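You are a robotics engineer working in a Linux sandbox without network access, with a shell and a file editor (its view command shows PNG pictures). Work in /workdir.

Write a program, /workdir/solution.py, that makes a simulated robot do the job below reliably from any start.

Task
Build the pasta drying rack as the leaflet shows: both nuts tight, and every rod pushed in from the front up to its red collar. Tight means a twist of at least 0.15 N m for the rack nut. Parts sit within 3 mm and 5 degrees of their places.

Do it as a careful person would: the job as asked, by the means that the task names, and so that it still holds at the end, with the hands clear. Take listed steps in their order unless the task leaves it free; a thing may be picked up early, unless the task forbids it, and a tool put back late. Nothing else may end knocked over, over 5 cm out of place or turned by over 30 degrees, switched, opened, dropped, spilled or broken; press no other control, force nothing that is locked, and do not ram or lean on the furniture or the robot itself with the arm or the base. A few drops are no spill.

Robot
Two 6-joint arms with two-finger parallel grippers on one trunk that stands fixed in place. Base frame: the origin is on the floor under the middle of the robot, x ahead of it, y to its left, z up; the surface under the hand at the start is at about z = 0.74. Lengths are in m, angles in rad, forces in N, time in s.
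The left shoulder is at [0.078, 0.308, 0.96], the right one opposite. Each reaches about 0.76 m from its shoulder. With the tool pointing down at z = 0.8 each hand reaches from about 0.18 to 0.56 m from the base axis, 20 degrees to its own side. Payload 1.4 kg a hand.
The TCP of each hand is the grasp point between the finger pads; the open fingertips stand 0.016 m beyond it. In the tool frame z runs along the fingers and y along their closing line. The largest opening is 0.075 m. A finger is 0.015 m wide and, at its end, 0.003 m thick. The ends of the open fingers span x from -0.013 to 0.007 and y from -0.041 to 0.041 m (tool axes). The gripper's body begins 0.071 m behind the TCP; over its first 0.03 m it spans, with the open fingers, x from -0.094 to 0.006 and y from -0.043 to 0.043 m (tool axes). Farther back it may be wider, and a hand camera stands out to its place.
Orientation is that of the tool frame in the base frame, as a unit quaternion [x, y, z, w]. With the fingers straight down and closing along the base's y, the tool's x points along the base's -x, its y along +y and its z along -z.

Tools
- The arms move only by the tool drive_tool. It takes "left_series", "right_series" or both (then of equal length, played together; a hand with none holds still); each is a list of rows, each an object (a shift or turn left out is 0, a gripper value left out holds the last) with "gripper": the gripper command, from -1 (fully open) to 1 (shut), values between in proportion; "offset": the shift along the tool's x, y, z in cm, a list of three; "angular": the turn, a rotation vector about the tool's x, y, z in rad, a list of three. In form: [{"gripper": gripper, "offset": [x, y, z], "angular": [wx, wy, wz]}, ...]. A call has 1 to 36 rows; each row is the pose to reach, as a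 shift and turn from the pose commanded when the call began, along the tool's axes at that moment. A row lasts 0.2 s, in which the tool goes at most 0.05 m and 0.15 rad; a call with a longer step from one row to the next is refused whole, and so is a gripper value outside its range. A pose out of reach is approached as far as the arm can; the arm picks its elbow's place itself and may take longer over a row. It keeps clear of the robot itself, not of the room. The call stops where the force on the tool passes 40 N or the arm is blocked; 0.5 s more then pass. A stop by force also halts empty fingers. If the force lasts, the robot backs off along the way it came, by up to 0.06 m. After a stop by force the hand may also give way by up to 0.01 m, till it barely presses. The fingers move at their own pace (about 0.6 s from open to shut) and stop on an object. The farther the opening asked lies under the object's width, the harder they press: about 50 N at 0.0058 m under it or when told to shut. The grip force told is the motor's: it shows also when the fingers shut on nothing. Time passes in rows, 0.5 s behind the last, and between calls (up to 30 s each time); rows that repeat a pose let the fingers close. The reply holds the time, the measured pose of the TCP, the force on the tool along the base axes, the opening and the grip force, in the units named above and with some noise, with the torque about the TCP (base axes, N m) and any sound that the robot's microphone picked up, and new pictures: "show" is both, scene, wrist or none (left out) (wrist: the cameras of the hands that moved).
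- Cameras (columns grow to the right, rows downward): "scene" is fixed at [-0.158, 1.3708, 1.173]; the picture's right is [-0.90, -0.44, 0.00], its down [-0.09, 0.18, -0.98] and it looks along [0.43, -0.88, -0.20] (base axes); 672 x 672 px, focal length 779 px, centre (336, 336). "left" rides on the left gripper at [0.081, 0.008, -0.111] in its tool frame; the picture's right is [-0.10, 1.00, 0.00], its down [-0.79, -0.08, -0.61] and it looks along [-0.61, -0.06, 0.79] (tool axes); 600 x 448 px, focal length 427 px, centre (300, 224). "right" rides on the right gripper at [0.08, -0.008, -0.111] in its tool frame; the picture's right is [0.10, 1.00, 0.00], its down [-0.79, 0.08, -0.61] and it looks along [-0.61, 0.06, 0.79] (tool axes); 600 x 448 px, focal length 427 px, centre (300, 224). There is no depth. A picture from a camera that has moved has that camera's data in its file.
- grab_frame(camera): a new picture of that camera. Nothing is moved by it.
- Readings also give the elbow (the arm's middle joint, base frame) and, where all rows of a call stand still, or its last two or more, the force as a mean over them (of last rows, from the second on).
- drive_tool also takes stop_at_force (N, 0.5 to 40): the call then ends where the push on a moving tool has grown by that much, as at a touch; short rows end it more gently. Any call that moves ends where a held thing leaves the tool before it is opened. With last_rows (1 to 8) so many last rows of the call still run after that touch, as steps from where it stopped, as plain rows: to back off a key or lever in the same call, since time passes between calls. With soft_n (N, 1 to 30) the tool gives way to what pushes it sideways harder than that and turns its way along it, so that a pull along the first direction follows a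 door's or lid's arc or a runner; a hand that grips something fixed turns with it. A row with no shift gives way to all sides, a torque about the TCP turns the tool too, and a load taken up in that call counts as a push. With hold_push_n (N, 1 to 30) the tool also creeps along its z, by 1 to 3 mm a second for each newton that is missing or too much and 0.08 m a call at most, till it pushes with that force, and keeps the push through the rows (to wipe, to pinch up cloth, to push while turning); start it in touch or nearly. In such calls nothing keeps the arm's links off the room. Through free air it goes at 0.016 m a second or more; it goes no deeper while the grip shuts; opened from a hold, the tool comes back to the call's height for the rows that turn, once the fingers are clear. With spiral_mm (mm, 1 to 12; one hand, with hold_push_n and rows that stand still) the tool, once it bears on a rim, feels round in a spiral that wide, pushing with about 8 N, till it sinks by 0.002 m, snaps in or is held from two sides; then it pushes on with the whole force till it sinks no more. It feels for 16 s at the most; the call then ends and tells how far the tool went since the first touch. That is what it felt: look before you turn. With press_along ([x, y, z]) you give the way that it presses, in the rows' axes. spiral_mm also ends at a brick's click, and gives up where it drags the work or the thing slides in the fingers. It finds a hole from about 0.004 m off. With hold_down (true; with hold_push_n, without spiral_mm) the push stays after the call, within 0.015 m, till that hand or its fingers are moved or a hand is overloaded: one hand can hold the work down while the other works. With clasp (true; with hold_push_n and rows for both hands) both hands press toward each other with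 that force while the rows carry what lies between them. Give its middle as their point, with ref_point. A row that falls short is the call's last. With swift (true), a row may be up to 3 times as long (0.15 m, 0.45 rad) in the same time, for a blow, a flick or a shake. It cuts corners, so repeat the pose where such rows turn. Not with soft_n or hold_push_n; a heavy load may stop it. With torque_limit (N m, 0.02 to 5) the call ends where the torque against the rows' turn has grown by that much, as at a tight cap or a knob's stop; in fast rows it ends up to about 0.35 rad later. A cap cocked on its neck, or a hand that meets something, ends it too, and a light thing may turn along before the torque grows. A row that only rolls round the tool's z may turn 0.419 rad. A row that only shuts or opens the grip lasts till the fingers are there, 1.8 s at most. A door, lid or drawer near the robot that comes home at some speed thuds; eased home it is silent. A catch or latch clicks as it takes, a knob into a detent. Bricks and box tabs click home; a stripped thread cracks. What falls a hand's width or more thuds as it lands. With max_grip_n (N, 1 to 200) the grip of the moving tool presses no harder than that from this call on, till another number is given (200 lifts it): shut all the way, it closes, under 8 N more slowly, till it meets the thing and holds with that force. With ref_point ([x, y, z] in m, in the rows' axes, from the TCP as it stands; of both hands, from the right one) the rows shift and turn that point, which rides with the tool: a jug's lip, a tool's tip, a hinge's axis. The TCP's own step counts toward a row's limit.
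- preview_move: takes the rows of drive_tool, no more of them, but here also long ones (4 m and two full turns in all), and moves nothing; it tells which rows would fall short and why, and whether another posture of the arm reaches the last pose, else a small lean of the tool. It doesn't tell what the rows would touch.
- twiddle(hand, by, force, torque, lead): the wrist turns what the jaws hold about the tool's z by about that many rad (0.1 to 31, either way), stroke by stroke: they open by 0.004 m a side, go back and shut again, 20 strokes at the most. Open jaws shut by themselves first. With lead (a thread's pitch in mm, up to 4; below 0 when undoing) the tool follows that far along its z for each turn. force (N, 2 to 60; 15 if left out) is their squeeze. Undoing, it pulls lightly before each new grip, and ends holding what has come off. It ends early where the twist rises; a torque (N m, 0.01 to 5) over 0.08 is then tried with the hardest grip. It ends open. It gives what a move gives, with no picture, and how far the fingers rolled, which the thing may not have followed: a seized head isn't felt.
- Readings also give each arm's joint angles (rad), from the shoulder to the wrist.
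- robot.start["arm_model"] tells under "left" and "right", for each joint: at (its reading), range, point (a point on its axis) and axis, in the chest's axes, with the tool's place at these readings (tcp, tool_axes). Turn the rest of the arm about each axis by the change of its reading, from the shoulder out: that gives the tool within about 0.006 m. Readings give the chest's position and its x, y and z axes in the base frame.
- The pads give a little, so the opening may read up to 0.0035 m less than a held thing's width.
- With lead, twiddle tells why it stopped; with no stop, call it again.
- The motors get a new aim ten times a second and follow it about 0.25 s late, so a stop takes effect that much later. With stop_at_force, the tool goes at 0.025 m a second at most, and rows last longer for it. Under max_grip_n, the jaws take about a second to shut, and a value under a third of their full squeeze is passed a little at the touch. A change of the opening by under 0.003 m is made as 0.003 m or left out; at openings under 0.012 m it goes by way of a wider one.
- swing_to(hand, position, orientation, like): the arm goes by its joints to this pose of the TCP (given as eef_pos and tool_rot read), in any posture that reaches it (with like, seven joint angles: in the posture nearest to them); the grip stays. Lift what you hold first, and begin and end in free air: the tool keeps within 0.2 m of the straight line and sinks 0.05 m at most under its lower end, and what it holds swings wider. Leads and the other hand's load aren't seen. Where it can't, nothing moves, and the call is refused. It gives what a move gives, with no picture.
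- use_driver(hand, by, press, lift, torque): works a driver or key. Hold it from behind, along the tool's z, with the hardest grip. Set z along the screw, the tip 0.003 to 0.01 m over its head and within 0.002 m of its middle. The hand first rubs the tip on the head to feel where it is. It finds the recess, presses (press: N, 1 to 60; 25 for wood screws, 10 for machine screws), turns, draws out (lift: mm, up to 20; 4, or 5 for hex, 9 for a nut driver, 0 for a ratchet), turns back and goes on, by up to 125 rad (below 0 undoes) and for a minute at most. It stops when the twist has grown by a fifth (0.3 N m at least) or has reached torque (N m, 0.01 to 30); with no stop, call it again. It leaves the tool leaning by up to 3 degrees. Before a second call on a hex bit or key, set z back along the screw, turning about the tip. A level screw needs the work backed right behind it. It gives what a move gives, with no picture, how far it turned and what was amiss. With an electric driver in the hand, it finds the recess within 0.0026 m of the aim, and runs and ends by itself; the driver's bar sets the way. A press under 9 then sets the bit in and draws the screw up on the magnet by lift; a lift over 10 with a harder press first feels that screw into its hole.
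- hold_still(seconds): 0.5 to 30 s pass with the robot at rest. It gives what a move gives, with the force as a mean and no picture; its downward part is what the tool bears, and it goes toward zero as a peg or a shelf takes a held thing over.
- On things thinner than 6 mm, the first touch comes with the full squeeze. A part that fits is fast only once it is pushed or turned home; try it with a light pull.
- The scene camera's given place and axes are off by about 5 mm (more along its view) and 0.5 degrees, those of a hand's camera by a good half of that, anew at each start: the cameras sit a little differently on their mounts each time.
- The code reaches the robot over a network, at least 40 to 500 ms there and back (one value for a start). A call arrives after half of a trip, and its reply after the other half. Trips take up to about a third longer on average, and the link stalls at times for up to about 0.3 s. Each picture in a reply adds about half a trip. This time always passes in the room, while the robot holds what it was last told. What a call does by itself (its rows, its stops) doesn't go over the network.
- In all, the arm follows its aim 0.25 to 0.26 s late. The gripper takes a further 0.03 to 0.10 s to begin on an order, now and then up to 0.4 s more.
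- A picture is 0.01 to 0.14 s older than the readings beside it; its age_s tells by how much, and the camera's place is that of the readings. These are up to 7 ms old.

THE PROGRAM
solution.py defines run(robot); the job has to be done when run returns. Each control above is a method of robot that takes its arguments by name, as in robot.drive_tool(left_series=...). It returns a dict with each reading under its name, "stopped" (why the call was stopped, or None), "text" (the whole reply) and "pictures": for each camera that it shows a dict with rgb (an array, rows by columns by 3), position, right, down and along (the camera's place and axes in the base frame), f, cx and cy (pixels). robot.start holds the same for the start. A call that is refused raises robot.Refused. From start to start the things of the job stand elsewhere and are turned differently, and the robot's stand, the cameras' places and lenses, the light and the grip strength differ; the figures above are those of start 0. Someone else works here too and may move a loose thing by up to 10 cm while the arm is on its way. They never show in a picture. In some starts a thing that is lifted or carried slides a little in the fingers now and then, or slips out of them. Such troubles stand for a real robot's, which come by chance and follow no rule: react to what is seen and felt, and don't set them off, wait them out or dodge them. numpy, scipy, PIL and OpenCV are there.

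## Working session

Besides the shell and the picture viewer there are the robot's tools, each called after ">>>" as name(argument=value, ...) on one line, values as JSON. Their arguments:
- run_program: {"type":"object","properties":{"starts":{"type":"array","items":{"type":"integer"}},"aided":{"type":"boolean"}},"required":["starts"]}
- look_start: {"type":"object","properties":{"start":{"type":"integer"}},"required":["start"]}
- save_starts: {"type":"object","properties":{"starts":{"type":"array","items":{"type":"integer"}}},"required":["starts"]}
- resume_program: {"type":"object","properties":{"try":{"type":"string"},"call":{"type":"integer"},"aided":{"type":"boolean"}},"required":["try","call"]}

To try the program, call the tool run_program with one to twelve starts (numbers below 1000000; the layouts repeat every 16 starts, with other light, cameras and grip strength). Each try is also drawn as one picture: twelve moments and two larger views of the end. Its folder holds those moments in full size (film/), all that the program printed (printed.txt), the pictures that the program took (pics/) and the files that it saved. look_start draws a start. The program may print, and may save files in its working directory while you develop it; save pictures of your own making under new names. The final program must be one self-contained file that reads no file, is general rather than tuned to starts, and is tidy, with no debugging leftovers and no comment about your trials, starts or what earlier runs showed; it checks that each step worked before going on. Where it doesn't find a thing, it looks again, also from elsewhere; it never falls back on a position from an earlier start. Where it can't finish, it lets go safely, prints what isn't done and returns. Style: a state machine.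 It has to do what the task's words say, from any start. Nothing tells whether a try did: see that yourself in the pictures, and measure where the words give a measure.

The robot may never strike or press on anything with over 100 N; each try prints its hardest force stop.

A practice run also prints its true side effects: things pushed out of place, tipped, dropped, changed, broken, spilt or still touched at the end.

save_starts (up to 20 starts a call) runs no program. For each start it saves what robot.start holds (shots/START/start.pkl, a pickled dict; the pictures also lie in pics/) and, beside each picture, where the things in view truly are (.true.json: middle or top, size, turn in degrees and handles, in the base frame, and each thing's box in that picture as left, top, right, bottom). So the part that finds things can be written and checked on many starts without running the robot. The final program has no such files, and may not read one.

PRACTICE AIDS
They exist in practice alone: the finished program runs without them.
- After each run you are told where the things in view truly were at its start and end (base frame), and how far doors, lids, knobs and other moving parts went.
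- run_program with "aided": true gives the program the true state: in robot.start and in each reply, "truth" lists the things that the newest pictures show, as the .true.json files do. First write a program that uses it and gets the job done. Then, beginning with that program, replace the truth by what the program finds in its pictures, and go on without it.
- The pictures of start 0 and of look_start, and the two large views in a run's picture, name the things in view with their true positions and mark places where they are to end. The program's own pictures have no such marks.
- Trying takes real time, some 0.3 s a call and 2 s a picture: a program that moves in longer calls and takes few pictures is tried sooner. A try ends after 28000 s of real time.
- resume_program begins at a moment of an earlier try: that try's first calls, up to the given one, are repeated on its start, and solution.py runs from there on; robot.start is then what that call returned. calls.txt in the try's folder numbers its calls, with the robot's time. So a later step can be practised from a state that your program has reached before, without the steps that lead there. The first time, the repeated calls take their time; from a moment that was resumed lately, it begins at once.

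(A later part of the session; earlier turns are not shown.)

View /tmp/sc0.png

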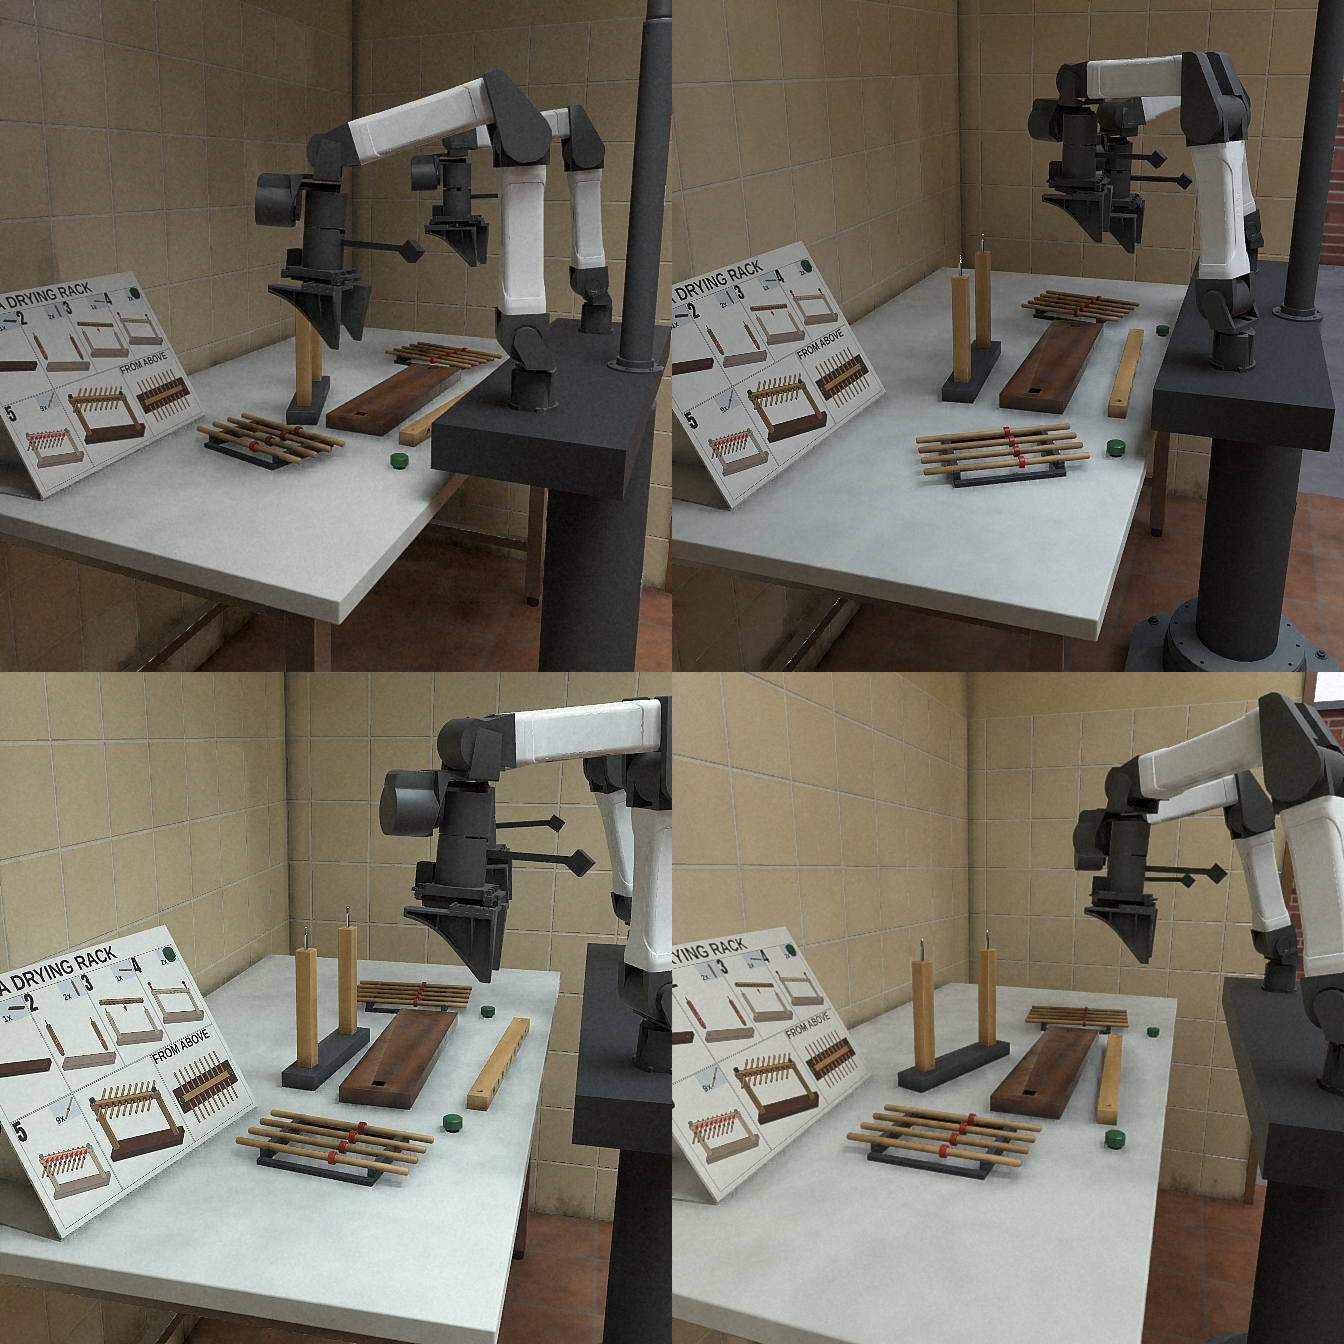

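View /tmp/sc2.png

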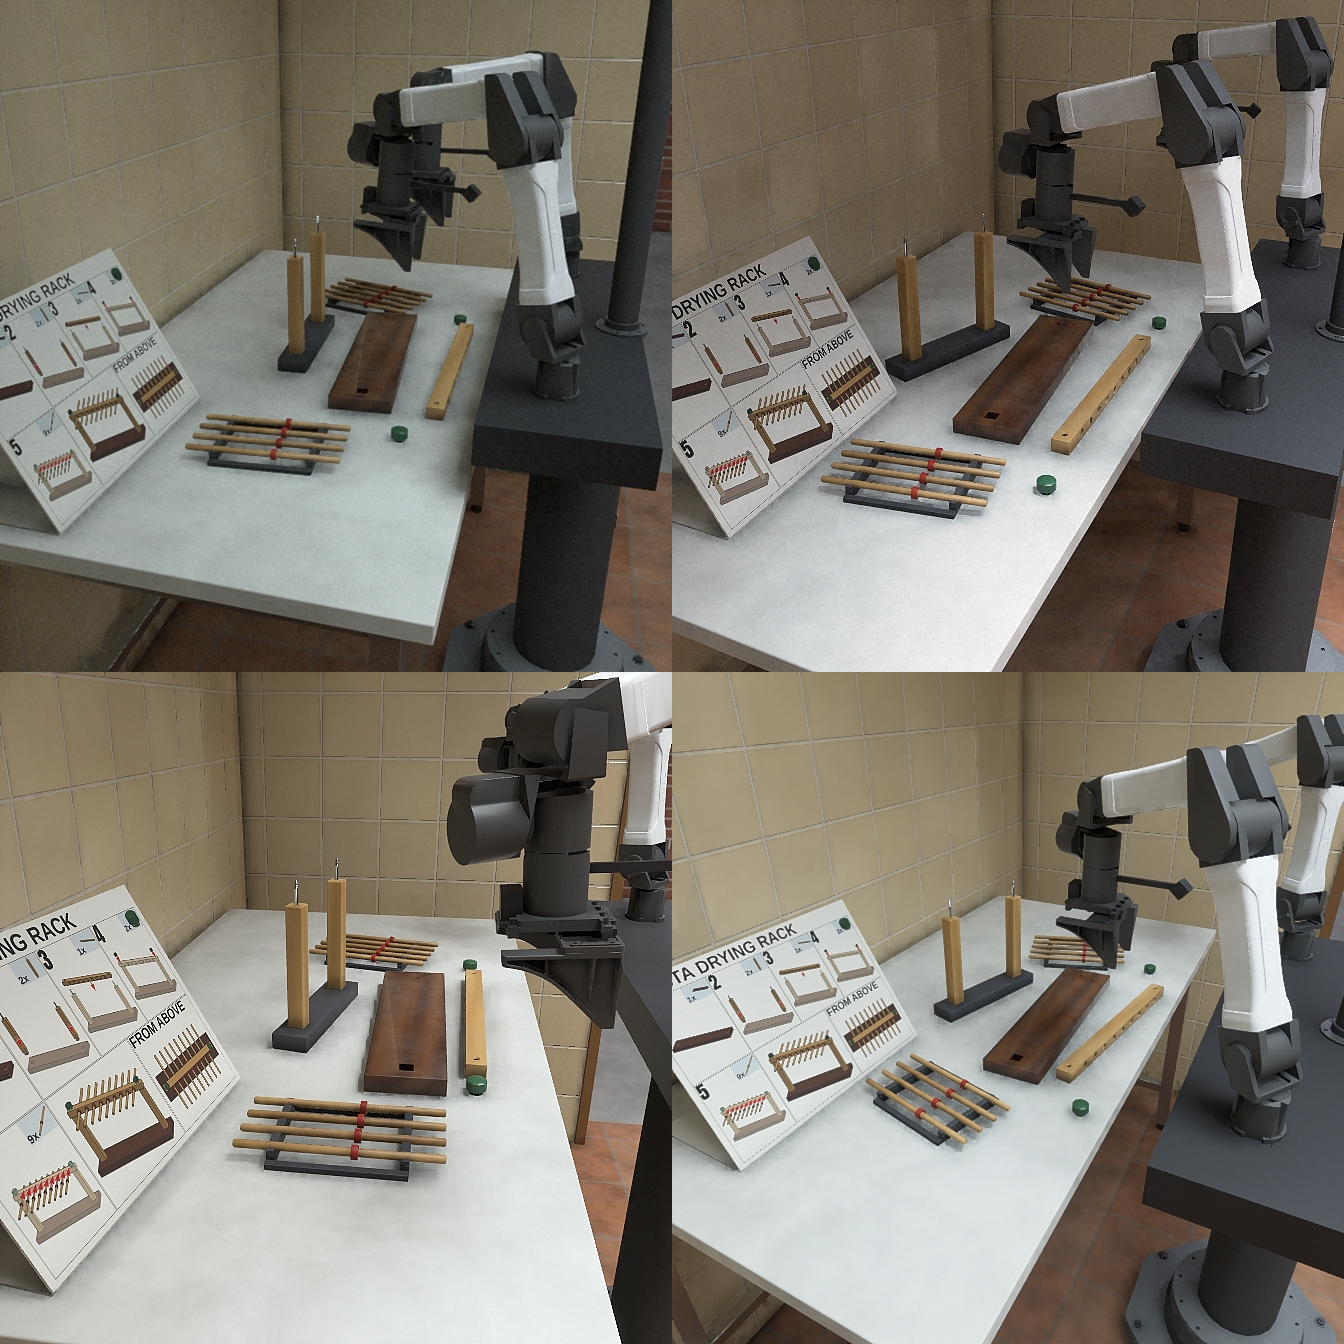

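```bash
mkdir -p /workdir/dev && cd /workdir/dev && cat > kin.py <<'E'
import numpy as np, pickle
from scipy.spatial.transform import Rotation as Rot
def rv(v): return Rot.from_rotvec(np.asarray(v,float)).as_matrix()
def logR(R): return Rot.from_matrix(R).as_rotvec()
class Model:
    def __init__(s,start,side):
        m=start['arm_model'][side]; idx=[0,1,3,4,5,6]
        s.chest=np.array(start['chest position'])
        s.at=np.array(m['at'])[idx]; s.rng=np.array(m['range'])[idx]
        s.pt=np.array(m['point'])[idx]+s.chest; s.ax=np.array(m['axis'])[idx]; s.ax/=np.linalg.norm(s.ax,axis=1)[:,None]
        s.tcp=np.array(m['tcp'])+s.chest; s.R0=np.array(m['tool_axes']).T
    def fk(s,q,full=False):
        R=np.eye(3); t=np.zeros(3); P=[];A=[]
        for i in range(6):
            P.append(R@s.pt[i]+t); A.append(R@s.ax[i])
            Ri=rv(s.ax[i]*(q[i]-s.at[i]))
            t=t+R@(s.pt[i]-Ri@s.pt[i]); R=R@Ri
        p=R@s.tcp+t; Rt=R@s.R0
        if full: return p,Rt,np.array(P),np.array(A)
        return p,Rt
    def jac(s,q):
        p,R,P,A=s.fk(q,True)
        return np.vstack([np.cross(A,p-P).T,A.T])
    def ik(s,p,R,q0=None,it=60):
        q=s.at.copy() if q0 is None else np.array(q0,float)
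        for _ in range(it):
            pp,RR,P,A=s.fk(q,True)
            e=np.r_[p-pp,0.3*logR(R@RR.T)]
            if np.linalg.norm(e)<1e-5: break
            J=np.vstack([np.cross(A,pp-P).T,0.3*A.T])
            dq=J.T@np.linalg.solve(J@J.T+1e-4*np.eye(6),e)
            n=np.abs(dq).max()
            if n>0.3: dq*=0.3/n
            q=np.clip(q+dq,s.rng[:,0],s.rng[:,1])
        return q,np.linalg.norm(e)
def toolR(yaw=0,pitch=0,roll=0):
    R0=np.diag([-1.,1,-1])
    return rv([0,0,yaw])@rv([0,-pitch,0])@R0@rv([0,0,roll])
if __name__=='__main__':
    np.set_printoptions(precision=4,suppress=True,linewidth=150)
    st=pickle.load(open('/workdir/shots/0/start.pkl','rb'))
    for side in ['left','right']:
        m=Model(st,side)
        p,R,P,A=m.fk(np.zeros(6),True); print(side,p,'\n',R,'\n',P,'\n',A)
    m=Model(st,'left')
    for pitch in [0,15,30,45,60,75,90]:
      for z in [0.76,0.85,0.98,1.05,1.1]:
        ok=[]
        for x in np.arange(0.1,0.9,0.01):
            q,e=m.ik(np.array([x,0.3,z]),toolR(0,np.radians(pitch)),[0,0.1,1.7,1.2,1.57,0])
            if e<1e-3: ok.append(x)
        print(pitch,z,(round(min(ok),2),round(max(ok),2),len(ok)) if ok else None)
E
python3 kin.py
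```

```text
left [0.0639 0.1336 1.5432] 
 [[ 1.     -0.0001  0.    ]
 [ 0.0001 -0.     -1.    ]
 [ 0.0001  1.     -0.    ]] 
 [[ 0.0599  0.3     0.9191]
 [ 0.0799  0.3     0.96  ]
 [ 0.0799  0.2999  1.224 ]
 [ 0.0198  0.3     1.4691]
 [-0.0196  0.2999  1.5431]
 [ 0.0199  0.2647  1.5432]] 
 [[ 0.      0.     -1.    ]
 [-0.0001  1.      0.    ]
 [-0.0001  1.      0.    ]
 [-0.0001  1.     -0.    ]
 [-1.     -0.0001  0.    ]
 [-0.      1.      0.    ]]
right [ 0.0637 -0.1337  1.543 ] 
 [[ 1.      0.0001 -0.    ]
 [ 0.     -0.0001  1.    ]
 [ 0.     -1.     -0.0001]] 
 [[ 0.0599 -0.3     0.9191]
 [ 0.0799 -0.2999  0.96  ]
 [ 0.0799 -0.2999  1.224 ]
 [ 0.0198 -0.2999  1.469 ]
 [-0.0198 -0.3     1.543 ]
 [ 0.0198 -0.2647  1.543 ]] 
 [[ 0.      0.      1.    ]
 [-0.0001  1.      0.    ]
 [-0.0001  1.      0.    ]
 [-0.0001  1.     -0.    ]
 [ 1.      0.0001  0.    ]
 [-0.      1.     -0.0001]]
0 0.76 (np.float64(0.12), np.float64(0.55), 44)
0 0.85 (np.float64(0.1), np.float64(0.53), 44)
0 0.98 (np.float64(0.13), np.float64(0.44), 32)
0 1.05 None
0 1.1 None
15 0.76 (np.float64(0.18), np.float64(0.61), 44)
15 0.85 (np.float64(0.1), np.float64(0.59), 50)
15 0.98 (np.float64(0.11), np.float64(0.54), 44)
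15 1.05 (np.float64(0.18), np.float64(0.47), 30)
15 1.1 None
30 0.76 (np.float64(0.25), np.float64(0.67), 43)
30 0.85 (np.float64(0.13), np.float64(0.66), 54)
30 0.98 (np.float64(0.1), np.float64(0.61), 52)
30 1.05 (np.float64(0.14), np.float64(0.56), 43)
30 1.1 (np.float64(0.18), np.float64(0.52), 35)
45 0.76 (np.float64(0.31), np.float64(0.73), 43)
45 0.85 (np.float64(0.2), np.float64(0.72), 53)
45 0.98 (np.float64(0.1), np.float64(0.68), 59)
45 1.05 (np.float64(0.11), np.float64(0.64), 54)
45 1.1 (np.float64(0.13), np.float64(0.6), 48)
60 0.76 (np.float64(0.38), np.float64(0.78), 41)
60 0.85 (np.float64(0.34), np.float64(0.78), 45)
60 0.98 (np.float64(0.19), np.float64(0.75), 57)
60 1.05 (np.float64(0.1), np.float64(0.72), 63)
60 1.1 (np.float64(0.1), np.float64(0.68), 59)
75 0.76 (np.float64(0.52), np.float64(0.8), 29)
75 0.85 (np.float64(0.4), np.float64(0.81), 42)
75 0.98 (np.float64(0.27), np.float64(0.8), 54)
75 1.05 (np.float64(0.21), np.float64(0.78), 58)
75 1.1 (np.float64(0.13), np.float64(0.75), 63)
90 0.76 (np.float64(0.64), np.float64(0.81), 18)
90 0.85 (np.float64(0.59), np.float64(0.83), 25)
90 0.98 (np.float64(0.38), np.float64(0.83), 46)
90 1.05 (np.float64(0.28), np.float64(0.81), 54)
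90 1.1 (np.float64(0.24), np.float64(0.8), 57)
```

```bash
cd /workdir/dev && cat > xlib.py <<'E'
import numpy as np, pickle, time
from scipy.spatial.transform import Rotation as Rot
np.set_printoptions(precision=4,suppress=True,linewidth=160)
def rv(v): return Rot.from_rotvec(np.asarray(v,float)).as_matrix()
def logR(R): return Rot.from_matrix(R).as_rotvec()
def toolR(yaw=0,pitch=0,roll=0):
    yaw,pitch,roll=np.radians([yaw,pitch,roll])
    return rv([0,0,yaw])@rv([0,-pitch,0])@np.diag([-1.,1,-1])@rv([0,0,roll])
class X:
    def __init__(s,robot):
        s.r=robot; s.last=robot.start; s.log=[('start',None,robot.start)]
        s.cmd={h:s.pose(h) for h in('left','right')}
    def pose(s,h): return np.array(s.last[h+'_eef_pos']),Rot.from_quat(s.last[h+'_tool_rot']).as_matrix()
    def rec(s,name,rep):
        if 'left_eef_pos' in rep: s.last=rep
        s.log.append((name,{h:(s.cmd[h][0].copy(),s.cmd[h][1].copy()) for h in s.cmd},rep)); return rep
    def save(s): pickle.dump(s.log,open('log.pkl','wb'))
    def move(s,h,p,R=None,g=None,v=0.03,w=0.12,hold=1,name='move',quiet=False,**kw):
        p0,R0=s.cmd[h]; p=np.array(p,float); R=R0 if R is None else R
        d=R0.T@(p-p0); a=logR(R0.T@R)
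        n=max(1,int(np.ceil(max(np.linalg.norm(d)/v,np.linalg.norm(a)/w))))
        if n+hold>36:
            s.move(h,(p+p0)/2,R0@rv(a/2),g,v,w,0,name,quiet,**{k:x for k,x in kw.items() if k!='show'}); return s.move(h,p,R,g,v,w,hold,name,quiet,**kw)
        rows=[]
        for i in list(range(1,n+1))+[n]*hold:
            row={'offset':list(map(float,d*100*i/n)),'angular':list(map(float,a*i/n))}
            if g is not None: row['gripper']=float(g)
            rows.append(row)
        rep=s.r.drive_tool(**{h+'_series':rows},**kw)
        s.cmd[h]=(p,R); s.rec(name,rep)
        pm,Rm=s.pose(h)
        if not quiet: print(name,h,'t',rep['clock'],'cmd',p,'err mm',((pm-p)*1000).round(1),'deg',np.degrees(logR(Rm@R.T)).round(1),'F',rep[h+'_ft_force'],'w',rep[h+'_grip_width'],rep['stopped'])
        return rep
    def grab(s,c,name='grab'): return s.rec(name,s.r.grab_frame(camera=c))
E
cat > e1.py <<'E'
def run(robot):
    x=X(robot)
    print(robot.start['truth'])
    r=x.move('left',[0.40,0.42,1.0],toolR(0,20),show='both'); print(r['text']); print(r.keys())
    r=x.move('left',[0.50,0.50,1.02],toolR(10,25),show='wrist')
    r=x.move('left',[0.50,0.40,1.02],toolR(10,25),g=1,show='wrist')
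    r=x.move('left',[0.35,0.30,1.0],toolR(0,0),g=-1,show='wrist')
    r=x.move('left',[0.30,0.16,0.87],toolR(0,0),show='wrist')
    r=x.move('left',[0.25,0.10,0.87],toolR(-30,-20),show='wrist')
    r=x.move('left',[0.25,0.25,0.85],toolR(0,-10),show='wrist')
    r=x.move('left',[0.36,0.32,0.85],toolR(15,10),show='wrist')
    r=x.move('left',[0.42,0.20,1.0],toolR(-20,35),show='wrist')
    r=x.move('right',[0.25,-0.1,0.85],toolR(0,-10),show='wrist')
    r=x.move('right',[0.36,-0.35,0.88],toolR(-15,0),show='wrist')
    r=x.grab('scene'); print(r['text']); print(r.keys())
    r=x.rec('hold',robot.hold_still(seconds=1)); print(r['text'])
    x.save()
E
cat xlib.py e1.py > ../solution.py
```

```text
(no output)
```

>>> run_program(starts=[0], aided=true)

```text
start 0: the program ran to its end; ended at 27 s after 13 calls; force stops 0; side effects: none; picture: runs/003_start0/film.png
truly, at the start (base frame, m): rack base middle [0.381, -0.014, 0.754], turned 89.0 degrees; rack post middle [0.501, 0.163, 0.87], turned -69.0 degrees; rack post middle [0.567, -0.005, 0.87], turned -69.0 degrees; rack beam middle [0.259, 0.018, 0.752], turned -95.0 degrees; drying rod middle [0.492, 0.373, 0.759], turned -105.0 degrees; drying rod middle [0.483, 0.339, 0.759], turned -105.0 degrees; drying rod middle [0.475, 0.308, 0.759], turned -105.0 degrees; drying rod middle [0.466, 0.276, 0.759], turned -105.0 degrees; drying rod middle [0.433, -0.31, 0.759], turned -105.0 degrees; drying rod middle [0.425, -0.342, 0.759], turned -105.0 degrees; drying rod middle [0.416, -0.374, 0.759], turned -105.0 degrees; drying rod middle [0.407, -0.406, 0.759], turned -105.0 degrees; drying rod middle [0.398, -0.439, 0.759], turned -105.0 degrees; rack nut middle [0.253, 0.316, 0.75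], turned -93.0 degrees; rod cradle middle [0.479, 0.324, 0.75], turned -105.0 degrees; rod cradle middle [0.416, -0.374, 0.75], turned -105.0 degrees
truly, at the end (base frame, m): rack base middle [0.381, -0.014, 0.754], turned 89.0 degrees; rack post middle [0.501, 0.163, 0.87], turned -69.0 degrees; rack post middle [0.567, -0.005, 0.87], turned -69.0 degrees; rack beam middle [0.259, 0.018, 0.752], turned -95.0 degrees; drying rod middle [0.492, 0.373, 0.759], turned -105.0 degrees; drying rod middle [0.483, 0.339, 0.759], turned -105.0 degrees; drying rod middle [0.475, 0.308, 0.759], turned -105.0 degrees; drying rod middle [0.466, 0.276, 0.759], turned -105.0 degrees; drying rod middle [0.433, -0.31, 0.759], turned -105.0 degrees; drying rod middle [0.425, -0.342, 0.759], turned -105.0 degrees; drying rod middle [0.416, -0.374, 0.759], turned -105.0 degrees; drying rod middle [0.407, -0.406, 0.759], turned -105.0 degrees; drying rod middle [0.398, -0.439, 0.759], turned -105.0 degrees; rack nut middle [0.253, 0.316, 0.75], turned -93.0 degrees; rod cradle middle [0.416, -0.374, 0.75], turned -105.0 degrees; rod cradle middle [0.479, 0.324, 0.75], turned -105.0 degrees
xes: [[1.0, 0.0, 0.0], [0.0, 1.0, 0.0], [0.0, 0.0, 1.0]]
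dict_keys(['stopped', 'text', 'clock', 'left_eef_pos', 'left_tool_rot', 'left_ft_force', 'left_ft_torque', 'left_grip_width', 'left_finger_force', 'left_joint angles', 'left_elbow', 'right_eef_pos', 'right_tool_rot', 'right_ft_force', 'right_ft_torque', 'right_grip_width', 'right_finger_force', 'right_joint angles', 'right_elbow', "left joints allow a turn about the tool's z of", 'chest position', 'chest axes', 'truth', 'pictures'])
move left t 3.8 cmd [0.5  0.5  1.02] err mm [ 3.2 -2.1  9.7] deg [ 0.8 -1.3 -0.4] F [-1.2, -1.1, 1.4] w 0.075 None
move left t 5.6 cmd [0.5  0.4  1.02] err mm [ 0.1 -0.5 -5.2] deg [-0.2  0.5 -0.5] F [6.4, 1.7, 3.4] w 0.0 None
move left t 7.9 cmd [0.35 0.3  1.  ] err mm [ 3.4  1.4 -1.5] deg [-0.1 -0.2 -0.2] F [5.1, 1.5, 2.1] w 0.075 None
move left t 10.3 cmd [0.3  0.16 0.87] err mm [ 2.5 -1.2  3.9] deg [-0.7 -0.3 -0.2] F [0.6, 0.5, 2.6] w 0.075 None
move left t 12.5 cmd [0.25 0.1  0.87] err mm [0.4 2.2 1.1] deg [-0.1 -0.8  0.6] F [-0.7, 2.3, 0.7] w 0.075 None
move left t 14.7 cmd [0.25 0.25 0.85] err mm [-0.8 -1.7  0.4] deg [0.1 0.6 0.2] F [4.4, -1.9, -0.3] w 0.075 None
move left t 16.7 cmd [0.36 0.32 0.85] err mm [-2.  -1.5  1.4] deg [-0.4  0.6 -0.4] F [-3.6, -1.1, 0.2] w 0.075 None
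move left t 19.3 cmd [0.42 0.2  1.  ] err mm [-0.4  1.  -4.2] deg [0.1 0.9 0.8] F [0.5, 1.0, -3.4] w 0.075 None
move right t 21.7 cmd [ 0.25 -0.1   0.85] err mm [ 4.7 -0.8  5.6] deg [ 0.4 -0.9  0.1] F [0.4, -0.5, 1.8] w 0.075 None
move right t 24.6 cmd [ 0.36 -0.35  0.88] err mm [-1.1  4.5  1.9] deg [-0.  -0.3  0.1] F [-4.6, 1.7, -0.2] w 0.075 None
taken
dict_keys(['stopped', 'text', 'taken', 'truth', 'pictures'])
clock: 26.7
left_eef_pos: [0.4197, 0.2003, 0.9968]
left_tool_rot: [0.16, 0.942, -0.051, 0.29]
left_ft_force: [0.2, 1.2, -2.8]
left_mean force: [-0.17, 0.65, -2.72]
left_ft_torque: [0.01, -0.06, 0.07]
left_grip_width: 0.075
left_finger_force: 0.0
left_joint angles: [0.255, 0.01, 0.0, 1.815, 0.721, 1.52, -0.066]
left_elbow: [0.082, 0.294, 1.224]
right_eef_pos: [0.359, -0.3456, 0.8819]
right_tool_rot: [0.131, 0.991, 0.0, 0.003]
right_ft_force: [-3.9, 1.0, -0.9]
right_mean force: [-4.4, 1.75, -0.62]
right_ft_torque: [0.0, -0.07, -0.02]
right_grip_width: 0.075
right_finger_force: 0.1
right_joint angles: [-0.166, 0.339, 0.0, 1.822, 0.976, 1.569, 0.096]
right_elbow: [0.1661, -0.318, 1.2092]
chest position: [-0.0001, 0.0, 0.96]
chest axes: [[1.0, 0.0, 0.0], [0.0, 1.0, 0.0], [0.0, 0.0, 1.0]]
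```

```bash
cd /workdir/runs/003_start0; ls . pics film; cat calls.txt; head -c 5000 printed.txt | tail -c 2200; cat pics/*001*json; python3 -c "
from PIL import Image
import glob,numpy as np
f=sorted(glob.glob('pics/*_left.png'))+sorted(glob.glob('pics/*_right.png'))
print(f)
"
```

```text
.:
calls.txt
film
film.png
log.pkl
pics
printed.txt
solution.py

film:
00_0s.png
01_2s.png
02_2s.png
03_8s.png
04_8s.png
05_15s.png
06_15s.png
07_22s.png
08_22s.png
09_25s.png
10_25s.png
11_27s.png

pics:
000_left.json
000_left.png
000_right.json
000_right.png
000_scene.json
000_scene.png
001_left.json
001_left.png
001_scene.json
001_scene.png
002_left.json
002_left.png
003_left.json
003_left.png
004_left.json
004_left.png
006_left.json
006_left.png
007_left.json
007_left.png
008_left.json
008_left.png
010_left.json
010_left.png
011_left.json
011_left.png
012_right.json
012_right.png
014_right.json
014_right.png
015_scene.json
015_scene.png
1 1.7 s drive_tool
2 3.8 s drive_tool
3 5.6 s drive_tool
4 7.9 s drive_tool
5 10.3 s drive_tool
6 12.5 s drive_tool
7 14.7 s drive_tool
8 16.7 s drive_tool
9 19.3 s drive_tool
10 21.7 s drive_tool
11 24.6 s drive_tool
12 24.9 s grab_frame
13 26.7 s hold_still
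ce: [-0.1, -0.3, -0.1]
right_ft_torque: [-0.01, -0.02, 0.02]
right_grip_width: 0.075
right_finger_force: 0.0
right_joint angles: [0.424, 0.079, 0.0, 1.611, 1.445, 1.564, 0.424]
right_elbow: [0.097, -0.283, 1.2229]
left joints allow a turn about the tool's z of: [1.745, -2.443]
chest position: [-0.0001, 0.0, 0.96]
chest axes: [[1.0, 0.0, 0.0], [0.0, 1.0, 0.0], [0.0, 0.0, 1.0]]
dict_keys(['stopped', 'text', 'clock', 'left_eef_pos', 'left_tool_rot', 'left_ft_force', 'left_ft_torque', 'left_grip_width', 'left_finger_force', 'left_joint angles', 'left_elbow', 'right_eef_pos', 'right_tool_rot', 'right_ft_force', 'right_ft_torque', 'right_grip_width', 'right_finger_force', 'right_joint angles', 'right_elbow', "left joints allow a turn about the tool's z of", 'chest position', 'chest axes', 'truth', 'pictures'])
move left t 3.8 cmd [0.5  0.5  1.02] err mm [ 3.2 -2.1  9.7] deg [ 0.8 -1.3 -0.4] F [-1.2, -1.1, 1.4] w 0.075 None
move left t 5.6 cmd [0.5  0.4  1.02] err mm [ 0.1 -0.5 -5.2] deg [-0.2  0.5 -0.5] F [6.4, 1.7, 3.4] w 0.0 None
move left t 7.9 cmd [0.35 0.3  1.  ] err mm [ 3.4  1.4 -1.5] deg [-0.1 -0.2 -0.2] F [5.1, 1.5, 2.1] w 0.075 None
move left t 10.3 cmd [0.3  0.16 0.87] err mm [ 2.5 -1.2  3.9] deg [-0.7 -0.3 -0.2] F [0.6, 0.5, 2.6] w 0.075 None
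move left t 12.5 cmd [0.25 0.1  0.87] err mm [0.4 2.2 1.1] deg [-0.1 -0.8  0.6] F [-0.7, 2.3, 0.7] w 0.075 None
move left t 14.7 cmd [0.25 0.25 0.85] err mm [-0.8 -1.7  0.4] deg [0.1 0.6 0.2] F [4.4, -1.9, -0.3] w 0.075 None
move left t 16.7 cmd [0.36 0.32 0.85] err mm [-2.  -1.5  1.4] deg [-0.4  0.6 -0.4] F [-3.6, -1.1, 0.2] w 0.075 None
move left t 19.3 cmd [0.42 0.2  1.  ] err mm [-0.4  1.  -4.2] deg [0.1 0.9 0.8] F [0.5, 1.0, -3.4] w 0.075 None
move right t 21.7 cmd [ 0.25 -0.1   0.85] err mm [ 4.7 -0.8  5.6] deg [ 0.4 -0.9  0.1] F [0.4, -0.5, 1.8] w 0.075 None
move right t 24.6 cmd [ 0.36 -0.35  0.88] err mm [-1.1  4.5  1.9] deg [-0.  -0.3  0.1] F [-4.6, 1.7, -0.2] w 0.075 None
taken
dict_keys(['stopped', 'text', 'taken', 'truth', 'pictures'])
clock: 26.7
left_eef_pos: [0.4197, 0.2003, 0.9968]
left_tool_rot: [0.16, 0.942, -0.051, 0.29]
left_ft_force: [0.2, 1.2, -2.8]
left_mean force: [-0.17, 0.65, -2.72]
left_ft_{"position": [0.28, 0.429, 1.0797], "right": [0.0899, 0.9953, 0.037], "down": [0.5432, -0.0801, 0.8358], "along": [0.8347, -0.0551, -0.5479], "f": 427.2, "cx": 300.0, "cy": 224.0, "age_s": 0.046}{"position": [-0.158, 1.3708, 1.173], "right": [-0.8974, -0.4411, 0.0], "down": [-0.089, 0.1811, -0.9794], "along": [0.4321, -0.879, -0.2018], "f": 779.3, "cx": 336.0, "cy": 336.0, "age_s": 0.055}['pics/000_left.png', 'pics/001_left.png', 'pics/002_left.png', 'pics/003_left.png', 'pics/004_left.png', 'pics/006_left.png', 'pics/007_left.png', 'pics/008_left.png', 'pics/010_left.png', 'pics/011_left.png', 'pics/000_right.png', 'pics/012_right.png', 'pics/014_right.png']
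```

```bash
cd /workdir/dev; cat > mont.py <<'E'
import sys,numpy as np
from PIL import Image,ImageDraw
def mont(ims,out,cols=2,rot=False,scale=1,labels=None):
    ims=[Image.open(i).convert('RGB') if isinstance(i,str) else Image.fromarray(i) for i in ims]
    if rot: ims=[i.rotate(180) for i in ims]
    if scale!=1: ims=[i.resize((int(i.width*scale),int(i.height*scale)),Image.LANCZOS) for i in ims]
    w=max(i.width for i in ims);h=max(i.height for i in ims); rows=(len(ims)+cols-1)//cols
    M=Image.new('RGB',(w*cols,h*rows))
    for k,i in enumerate(ims):
        M.paste(i,((k%cols)*w,(k//cols)*h))
        if labels: ImageDraw.Draw(M).text(((k%cols)*w+3,(k//cols)*h+3),str(labels[k]),fill=(255,255,0))
    M.save(out)
if __name__=='__main__':
    a=sys.argv[1:]; mont(a[3:],a[0],int(a[1]),False,float(a[2]),[f.split('/')[-1] for f in a[3:]])
E
cd ../runs/003_start0/pics; python3 -c "
import sys; sys.path.insert(0,'/workdir/dev')
from mont import *
mont(['001_left.png','002_left.png','003_left.png','011_left.png'],'/tmp/a.png',2,True)
mont(['004_left.png','006_left.png','007_left.png','008_left.png','010_left.png','012_right.png'],'/tmp/b.png',2,False)
"
```

```text
(no output)
```

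View /tmp/a.png

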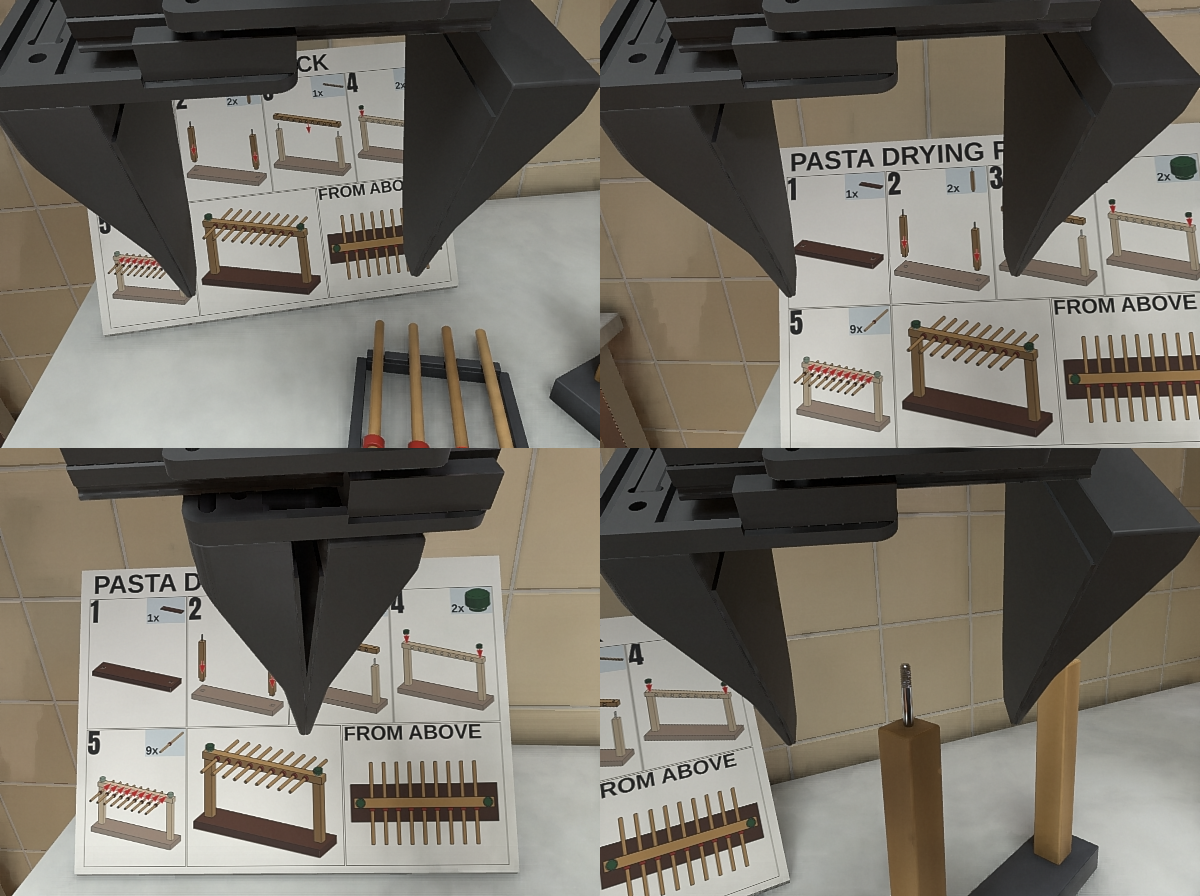

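View /tmp/b.png

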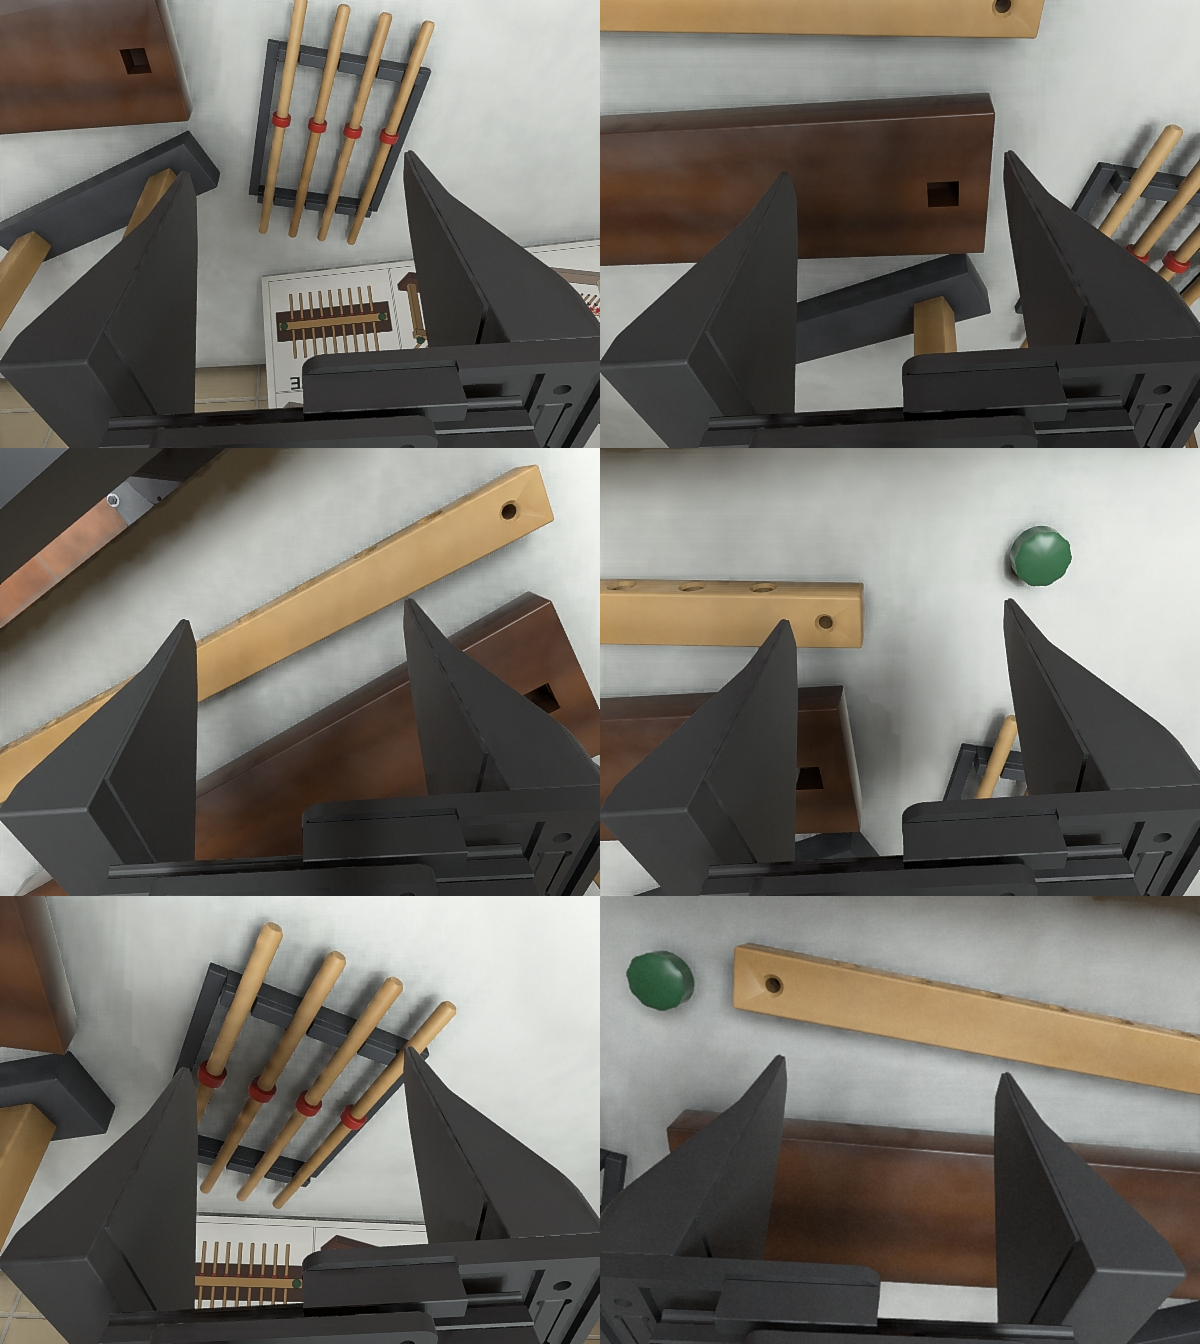

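```bash
cd /workdir/runs/003_start0/pics; python3 -c "
from PIL import Image
a=Image.open('003_left.png').rotate(180).crop((70,120,530,440)).resize((1380,960),Image.LANCZOS); a.save('/tmp/a.png')
"
```

```text
(no output)
```

View /tmp/a.png

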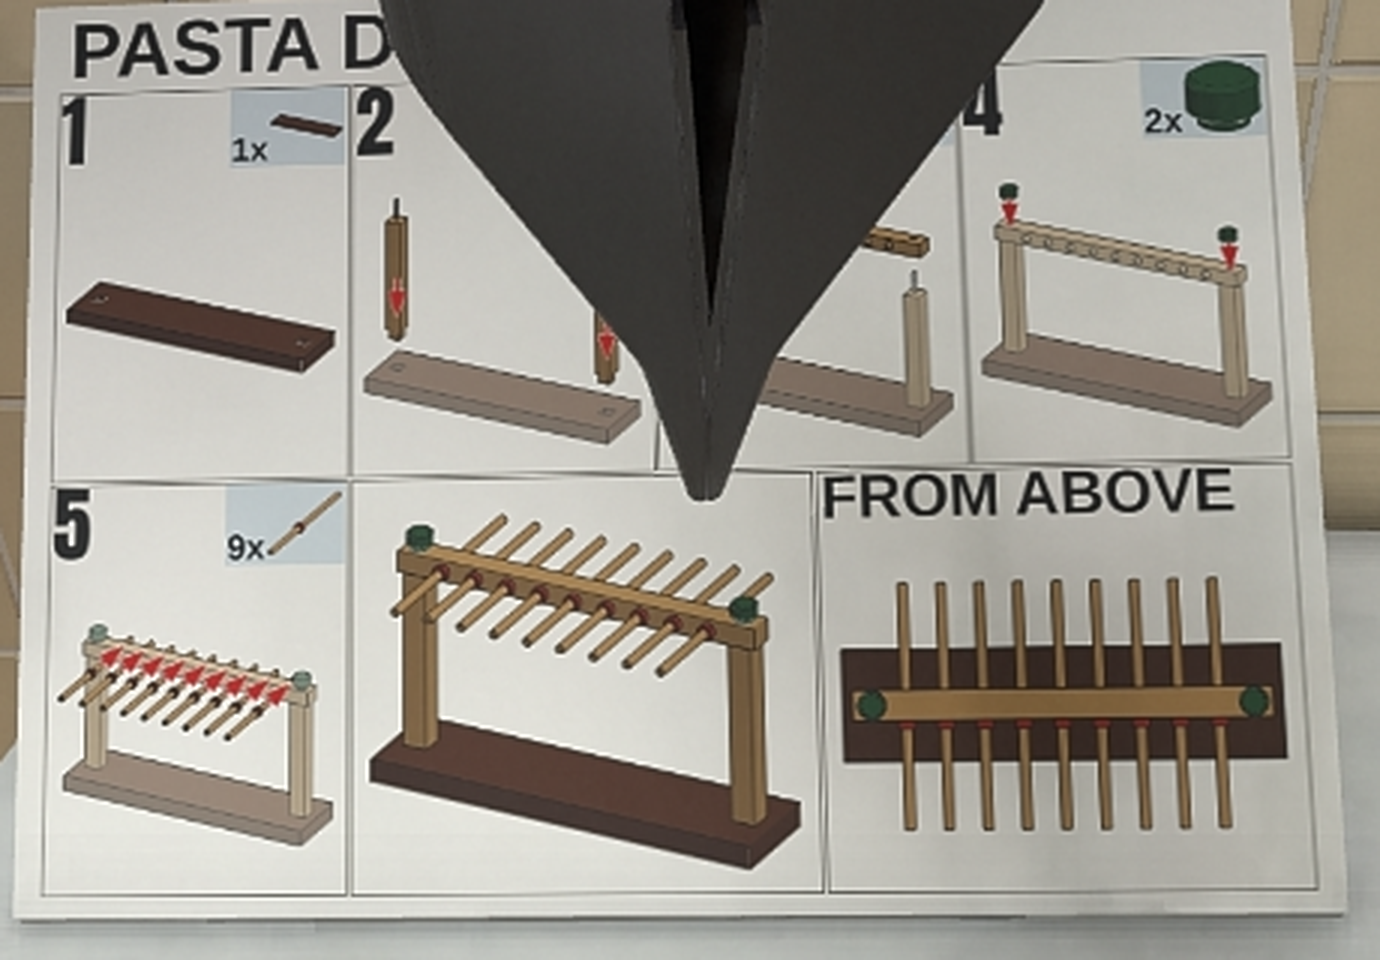

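```bash
cd /workdir/dev; cat > ov.py <<'E'
import pickle,sys,numpy as np,cv2
from mont import mont
from kin import rv
def proj(pic,P):
    R=np.array([pic['right'],pic['down'],pic['along']]); c=(np.asarray(P)-pic['position'])@R.T
    return np.stack([pic['cx']+pic['f']*c[...,0]/c[...,2],pic['cy']+pic['f']*c[...,1]/c[...,2]],-1),c[...,2]
def box(t):
    c=np.array(t['centre']);s=np.array(t['size'])/2;R=rv([0,0,np.radians(t['yaw'])])
    if t['tilt']==90: R=R@rv([np.pi/2,0,0])
    V=np.array([[i,j,k] for i in(-1,1) for j in(-1,1) for k in(-1,1)])*s@R.T+c
    return [(V[a],V[b]) for a in range(8) for b in range(a) if bin(a^b).count('1')==1]
def draw(pic,things):
    im=pic['rgb'].copy()
    for t in things:
        for a,b in box(t):
            uv,z=proj(pic,np.array([a,b]))
            if z.min()>0.02: cv2.line(im,tuple((uv[0]*16).astype(int).tolist()),tuple((uv[1]*16).astype(int).tolist()),(0,255,255),1,cv2.LINE_AA,4)
    return im
if __name__=='__main__':
    log=pickle.load(open(sys.argv[1],'rb')); th=[t for t in log[0][2]['truth']]
    ims=[]
    for n,c,r in log:
        for cam,p in r.get('pictures',{}).items():
            if cam!='scene': ims.append(draw(p,th))
    mont([ims[i] for i in map(int,sys.argv[2:])],'/tmp/a.png',2)
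E
python3 ov.py ../runs/003_start0/log.pkl 5 6 8 9 10 11
```

```text
(no output)
```

View /tmp/a.png

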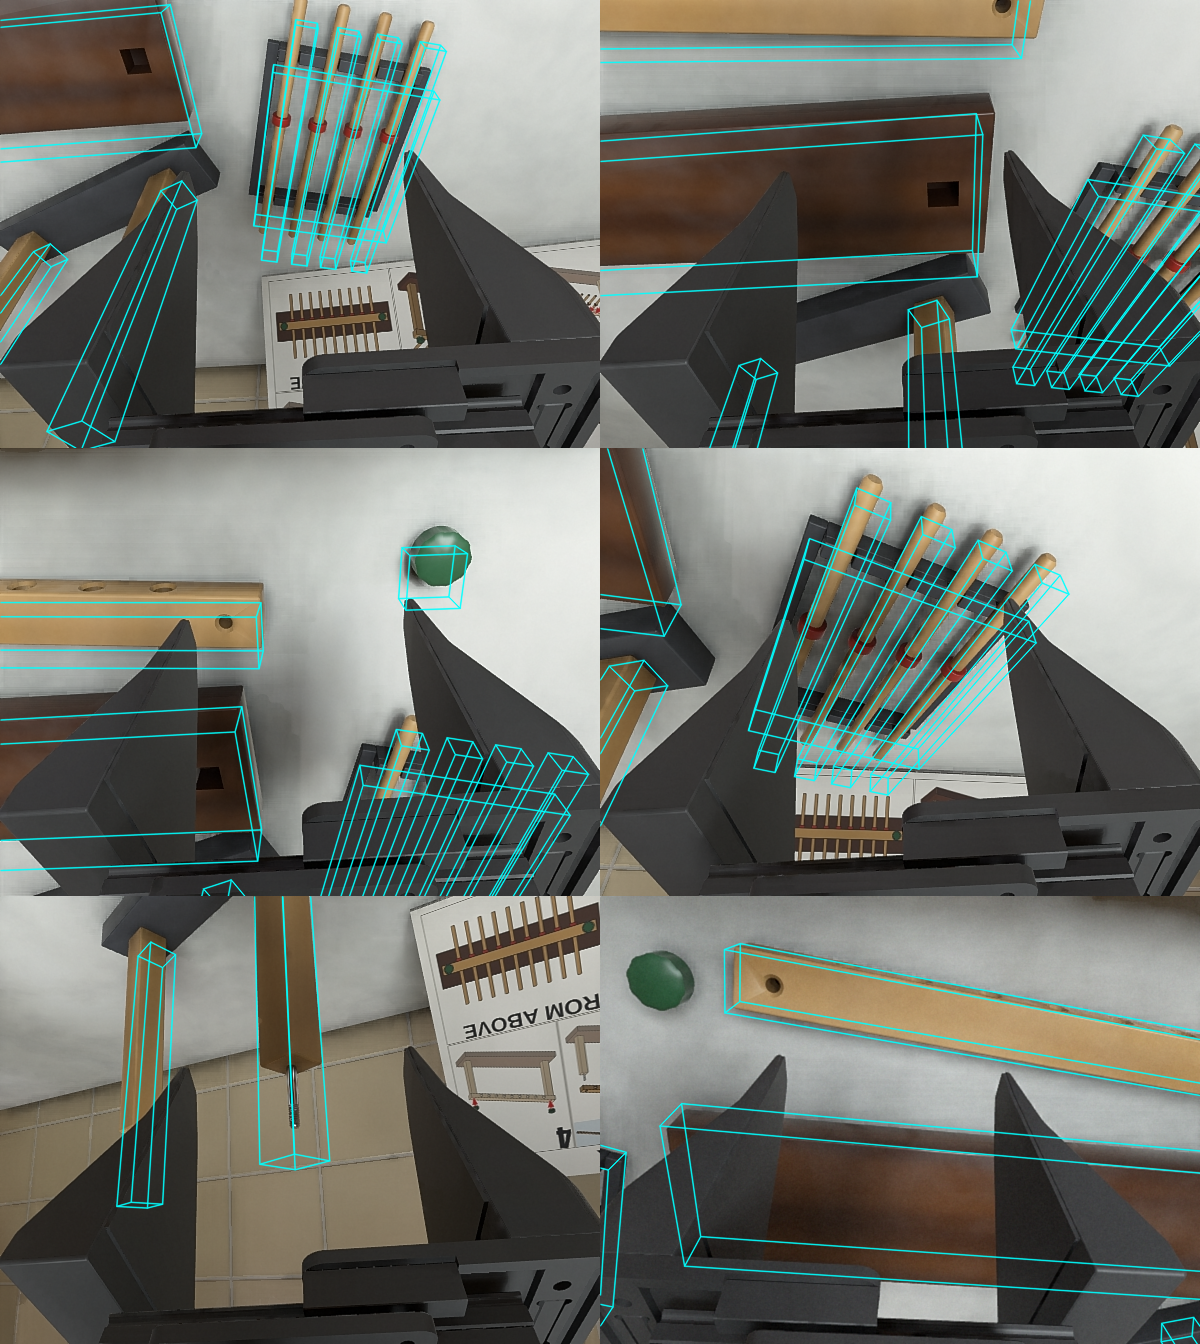

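```bash
cd /workdir/dev && cat > e2.py <<'E'
def run(robot):
    x=X(robot); t0=time.time()
    T=robot.start['truth']; b=[t for t in T if t['name']=='rack base'][0]['centre']
    px=min(t['centre'][0] for t in T if t['name']=='rack post')
    rng=np.random.default_rng(5)
    x.move('right',[0.25,-0.45,0.98],toolR(0,0),quiet=True); x.move('left',[0.25,0.45,0.98],toolR(0,0),quiet=True)
    for h,sg in(('left',1),('right',-1)):
        for k in range(26):
            for _ in range(200):
                yaw=rng.uniform(-70,25)*sg; pitch=rng.uniform(-15,35); roll=rng.uniform(-25,25)
                R=toolR(yaw,pitch,roll); look=R@np.array([-0.5,0,0.87])
                tgt=np.array([b[0]+rng.uniform(-0.05,0.03),b[1]+sg*rng.uniform(0.0,0.2),0.76])
                cam=tgt-look*rng.uniform(0.25,0.45); p=cam-R@np.array([0.08,0,-0.111])
                if p[2]<0.84 or p[2]>1.0 or p[0]>px-0.14 or p[0]<0.22 or cam[2]<0.9 or cam[0]<0.17: continue
                d=x.cmd[h][1].T@(p-x.cmd[h][0])*100; a=logR(x.cmd[h][1].T@R)
                pv=robot.preview_move(**{h+'_series':[{'offset':d.tolist(),'angular':a.tolist()}]})
                if k==0: print(pv['text'],[q for q in pv])
                if 'short' in pv['text'] and 'none' not in pv['text'].lower() and 'no row' not in pv['text'].lower(): print(pv['text'][:200]); continue
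                break
            x.move(h,p,R,g=[1,-1][k%4==0],hold=3,show='wrist',quiet=True)
        print('real',time.time()-t0,x.last['clock'])
        x.move(h,[0.33,0.2*sg,0.95],toolR(0,30),hold=3)
        for ax in range(3):
            for d in [2]*5+[-2]*10+[2]*5:
                e=np.zeros(3); e[ax]=d/1000
                x.move(h,x.cmd[h][0]+e,hold=1,name='step',quiet=True)
        x.move(h,[0.25,0.45*sg,0.98],toolR(0,0),g=-1,quiet=True)
        print('real',time.time()-t0,x.last['clock'])
    x.save()
E
cat xlib.py e2.py > ../solution.py
```

```text
(no output)
```

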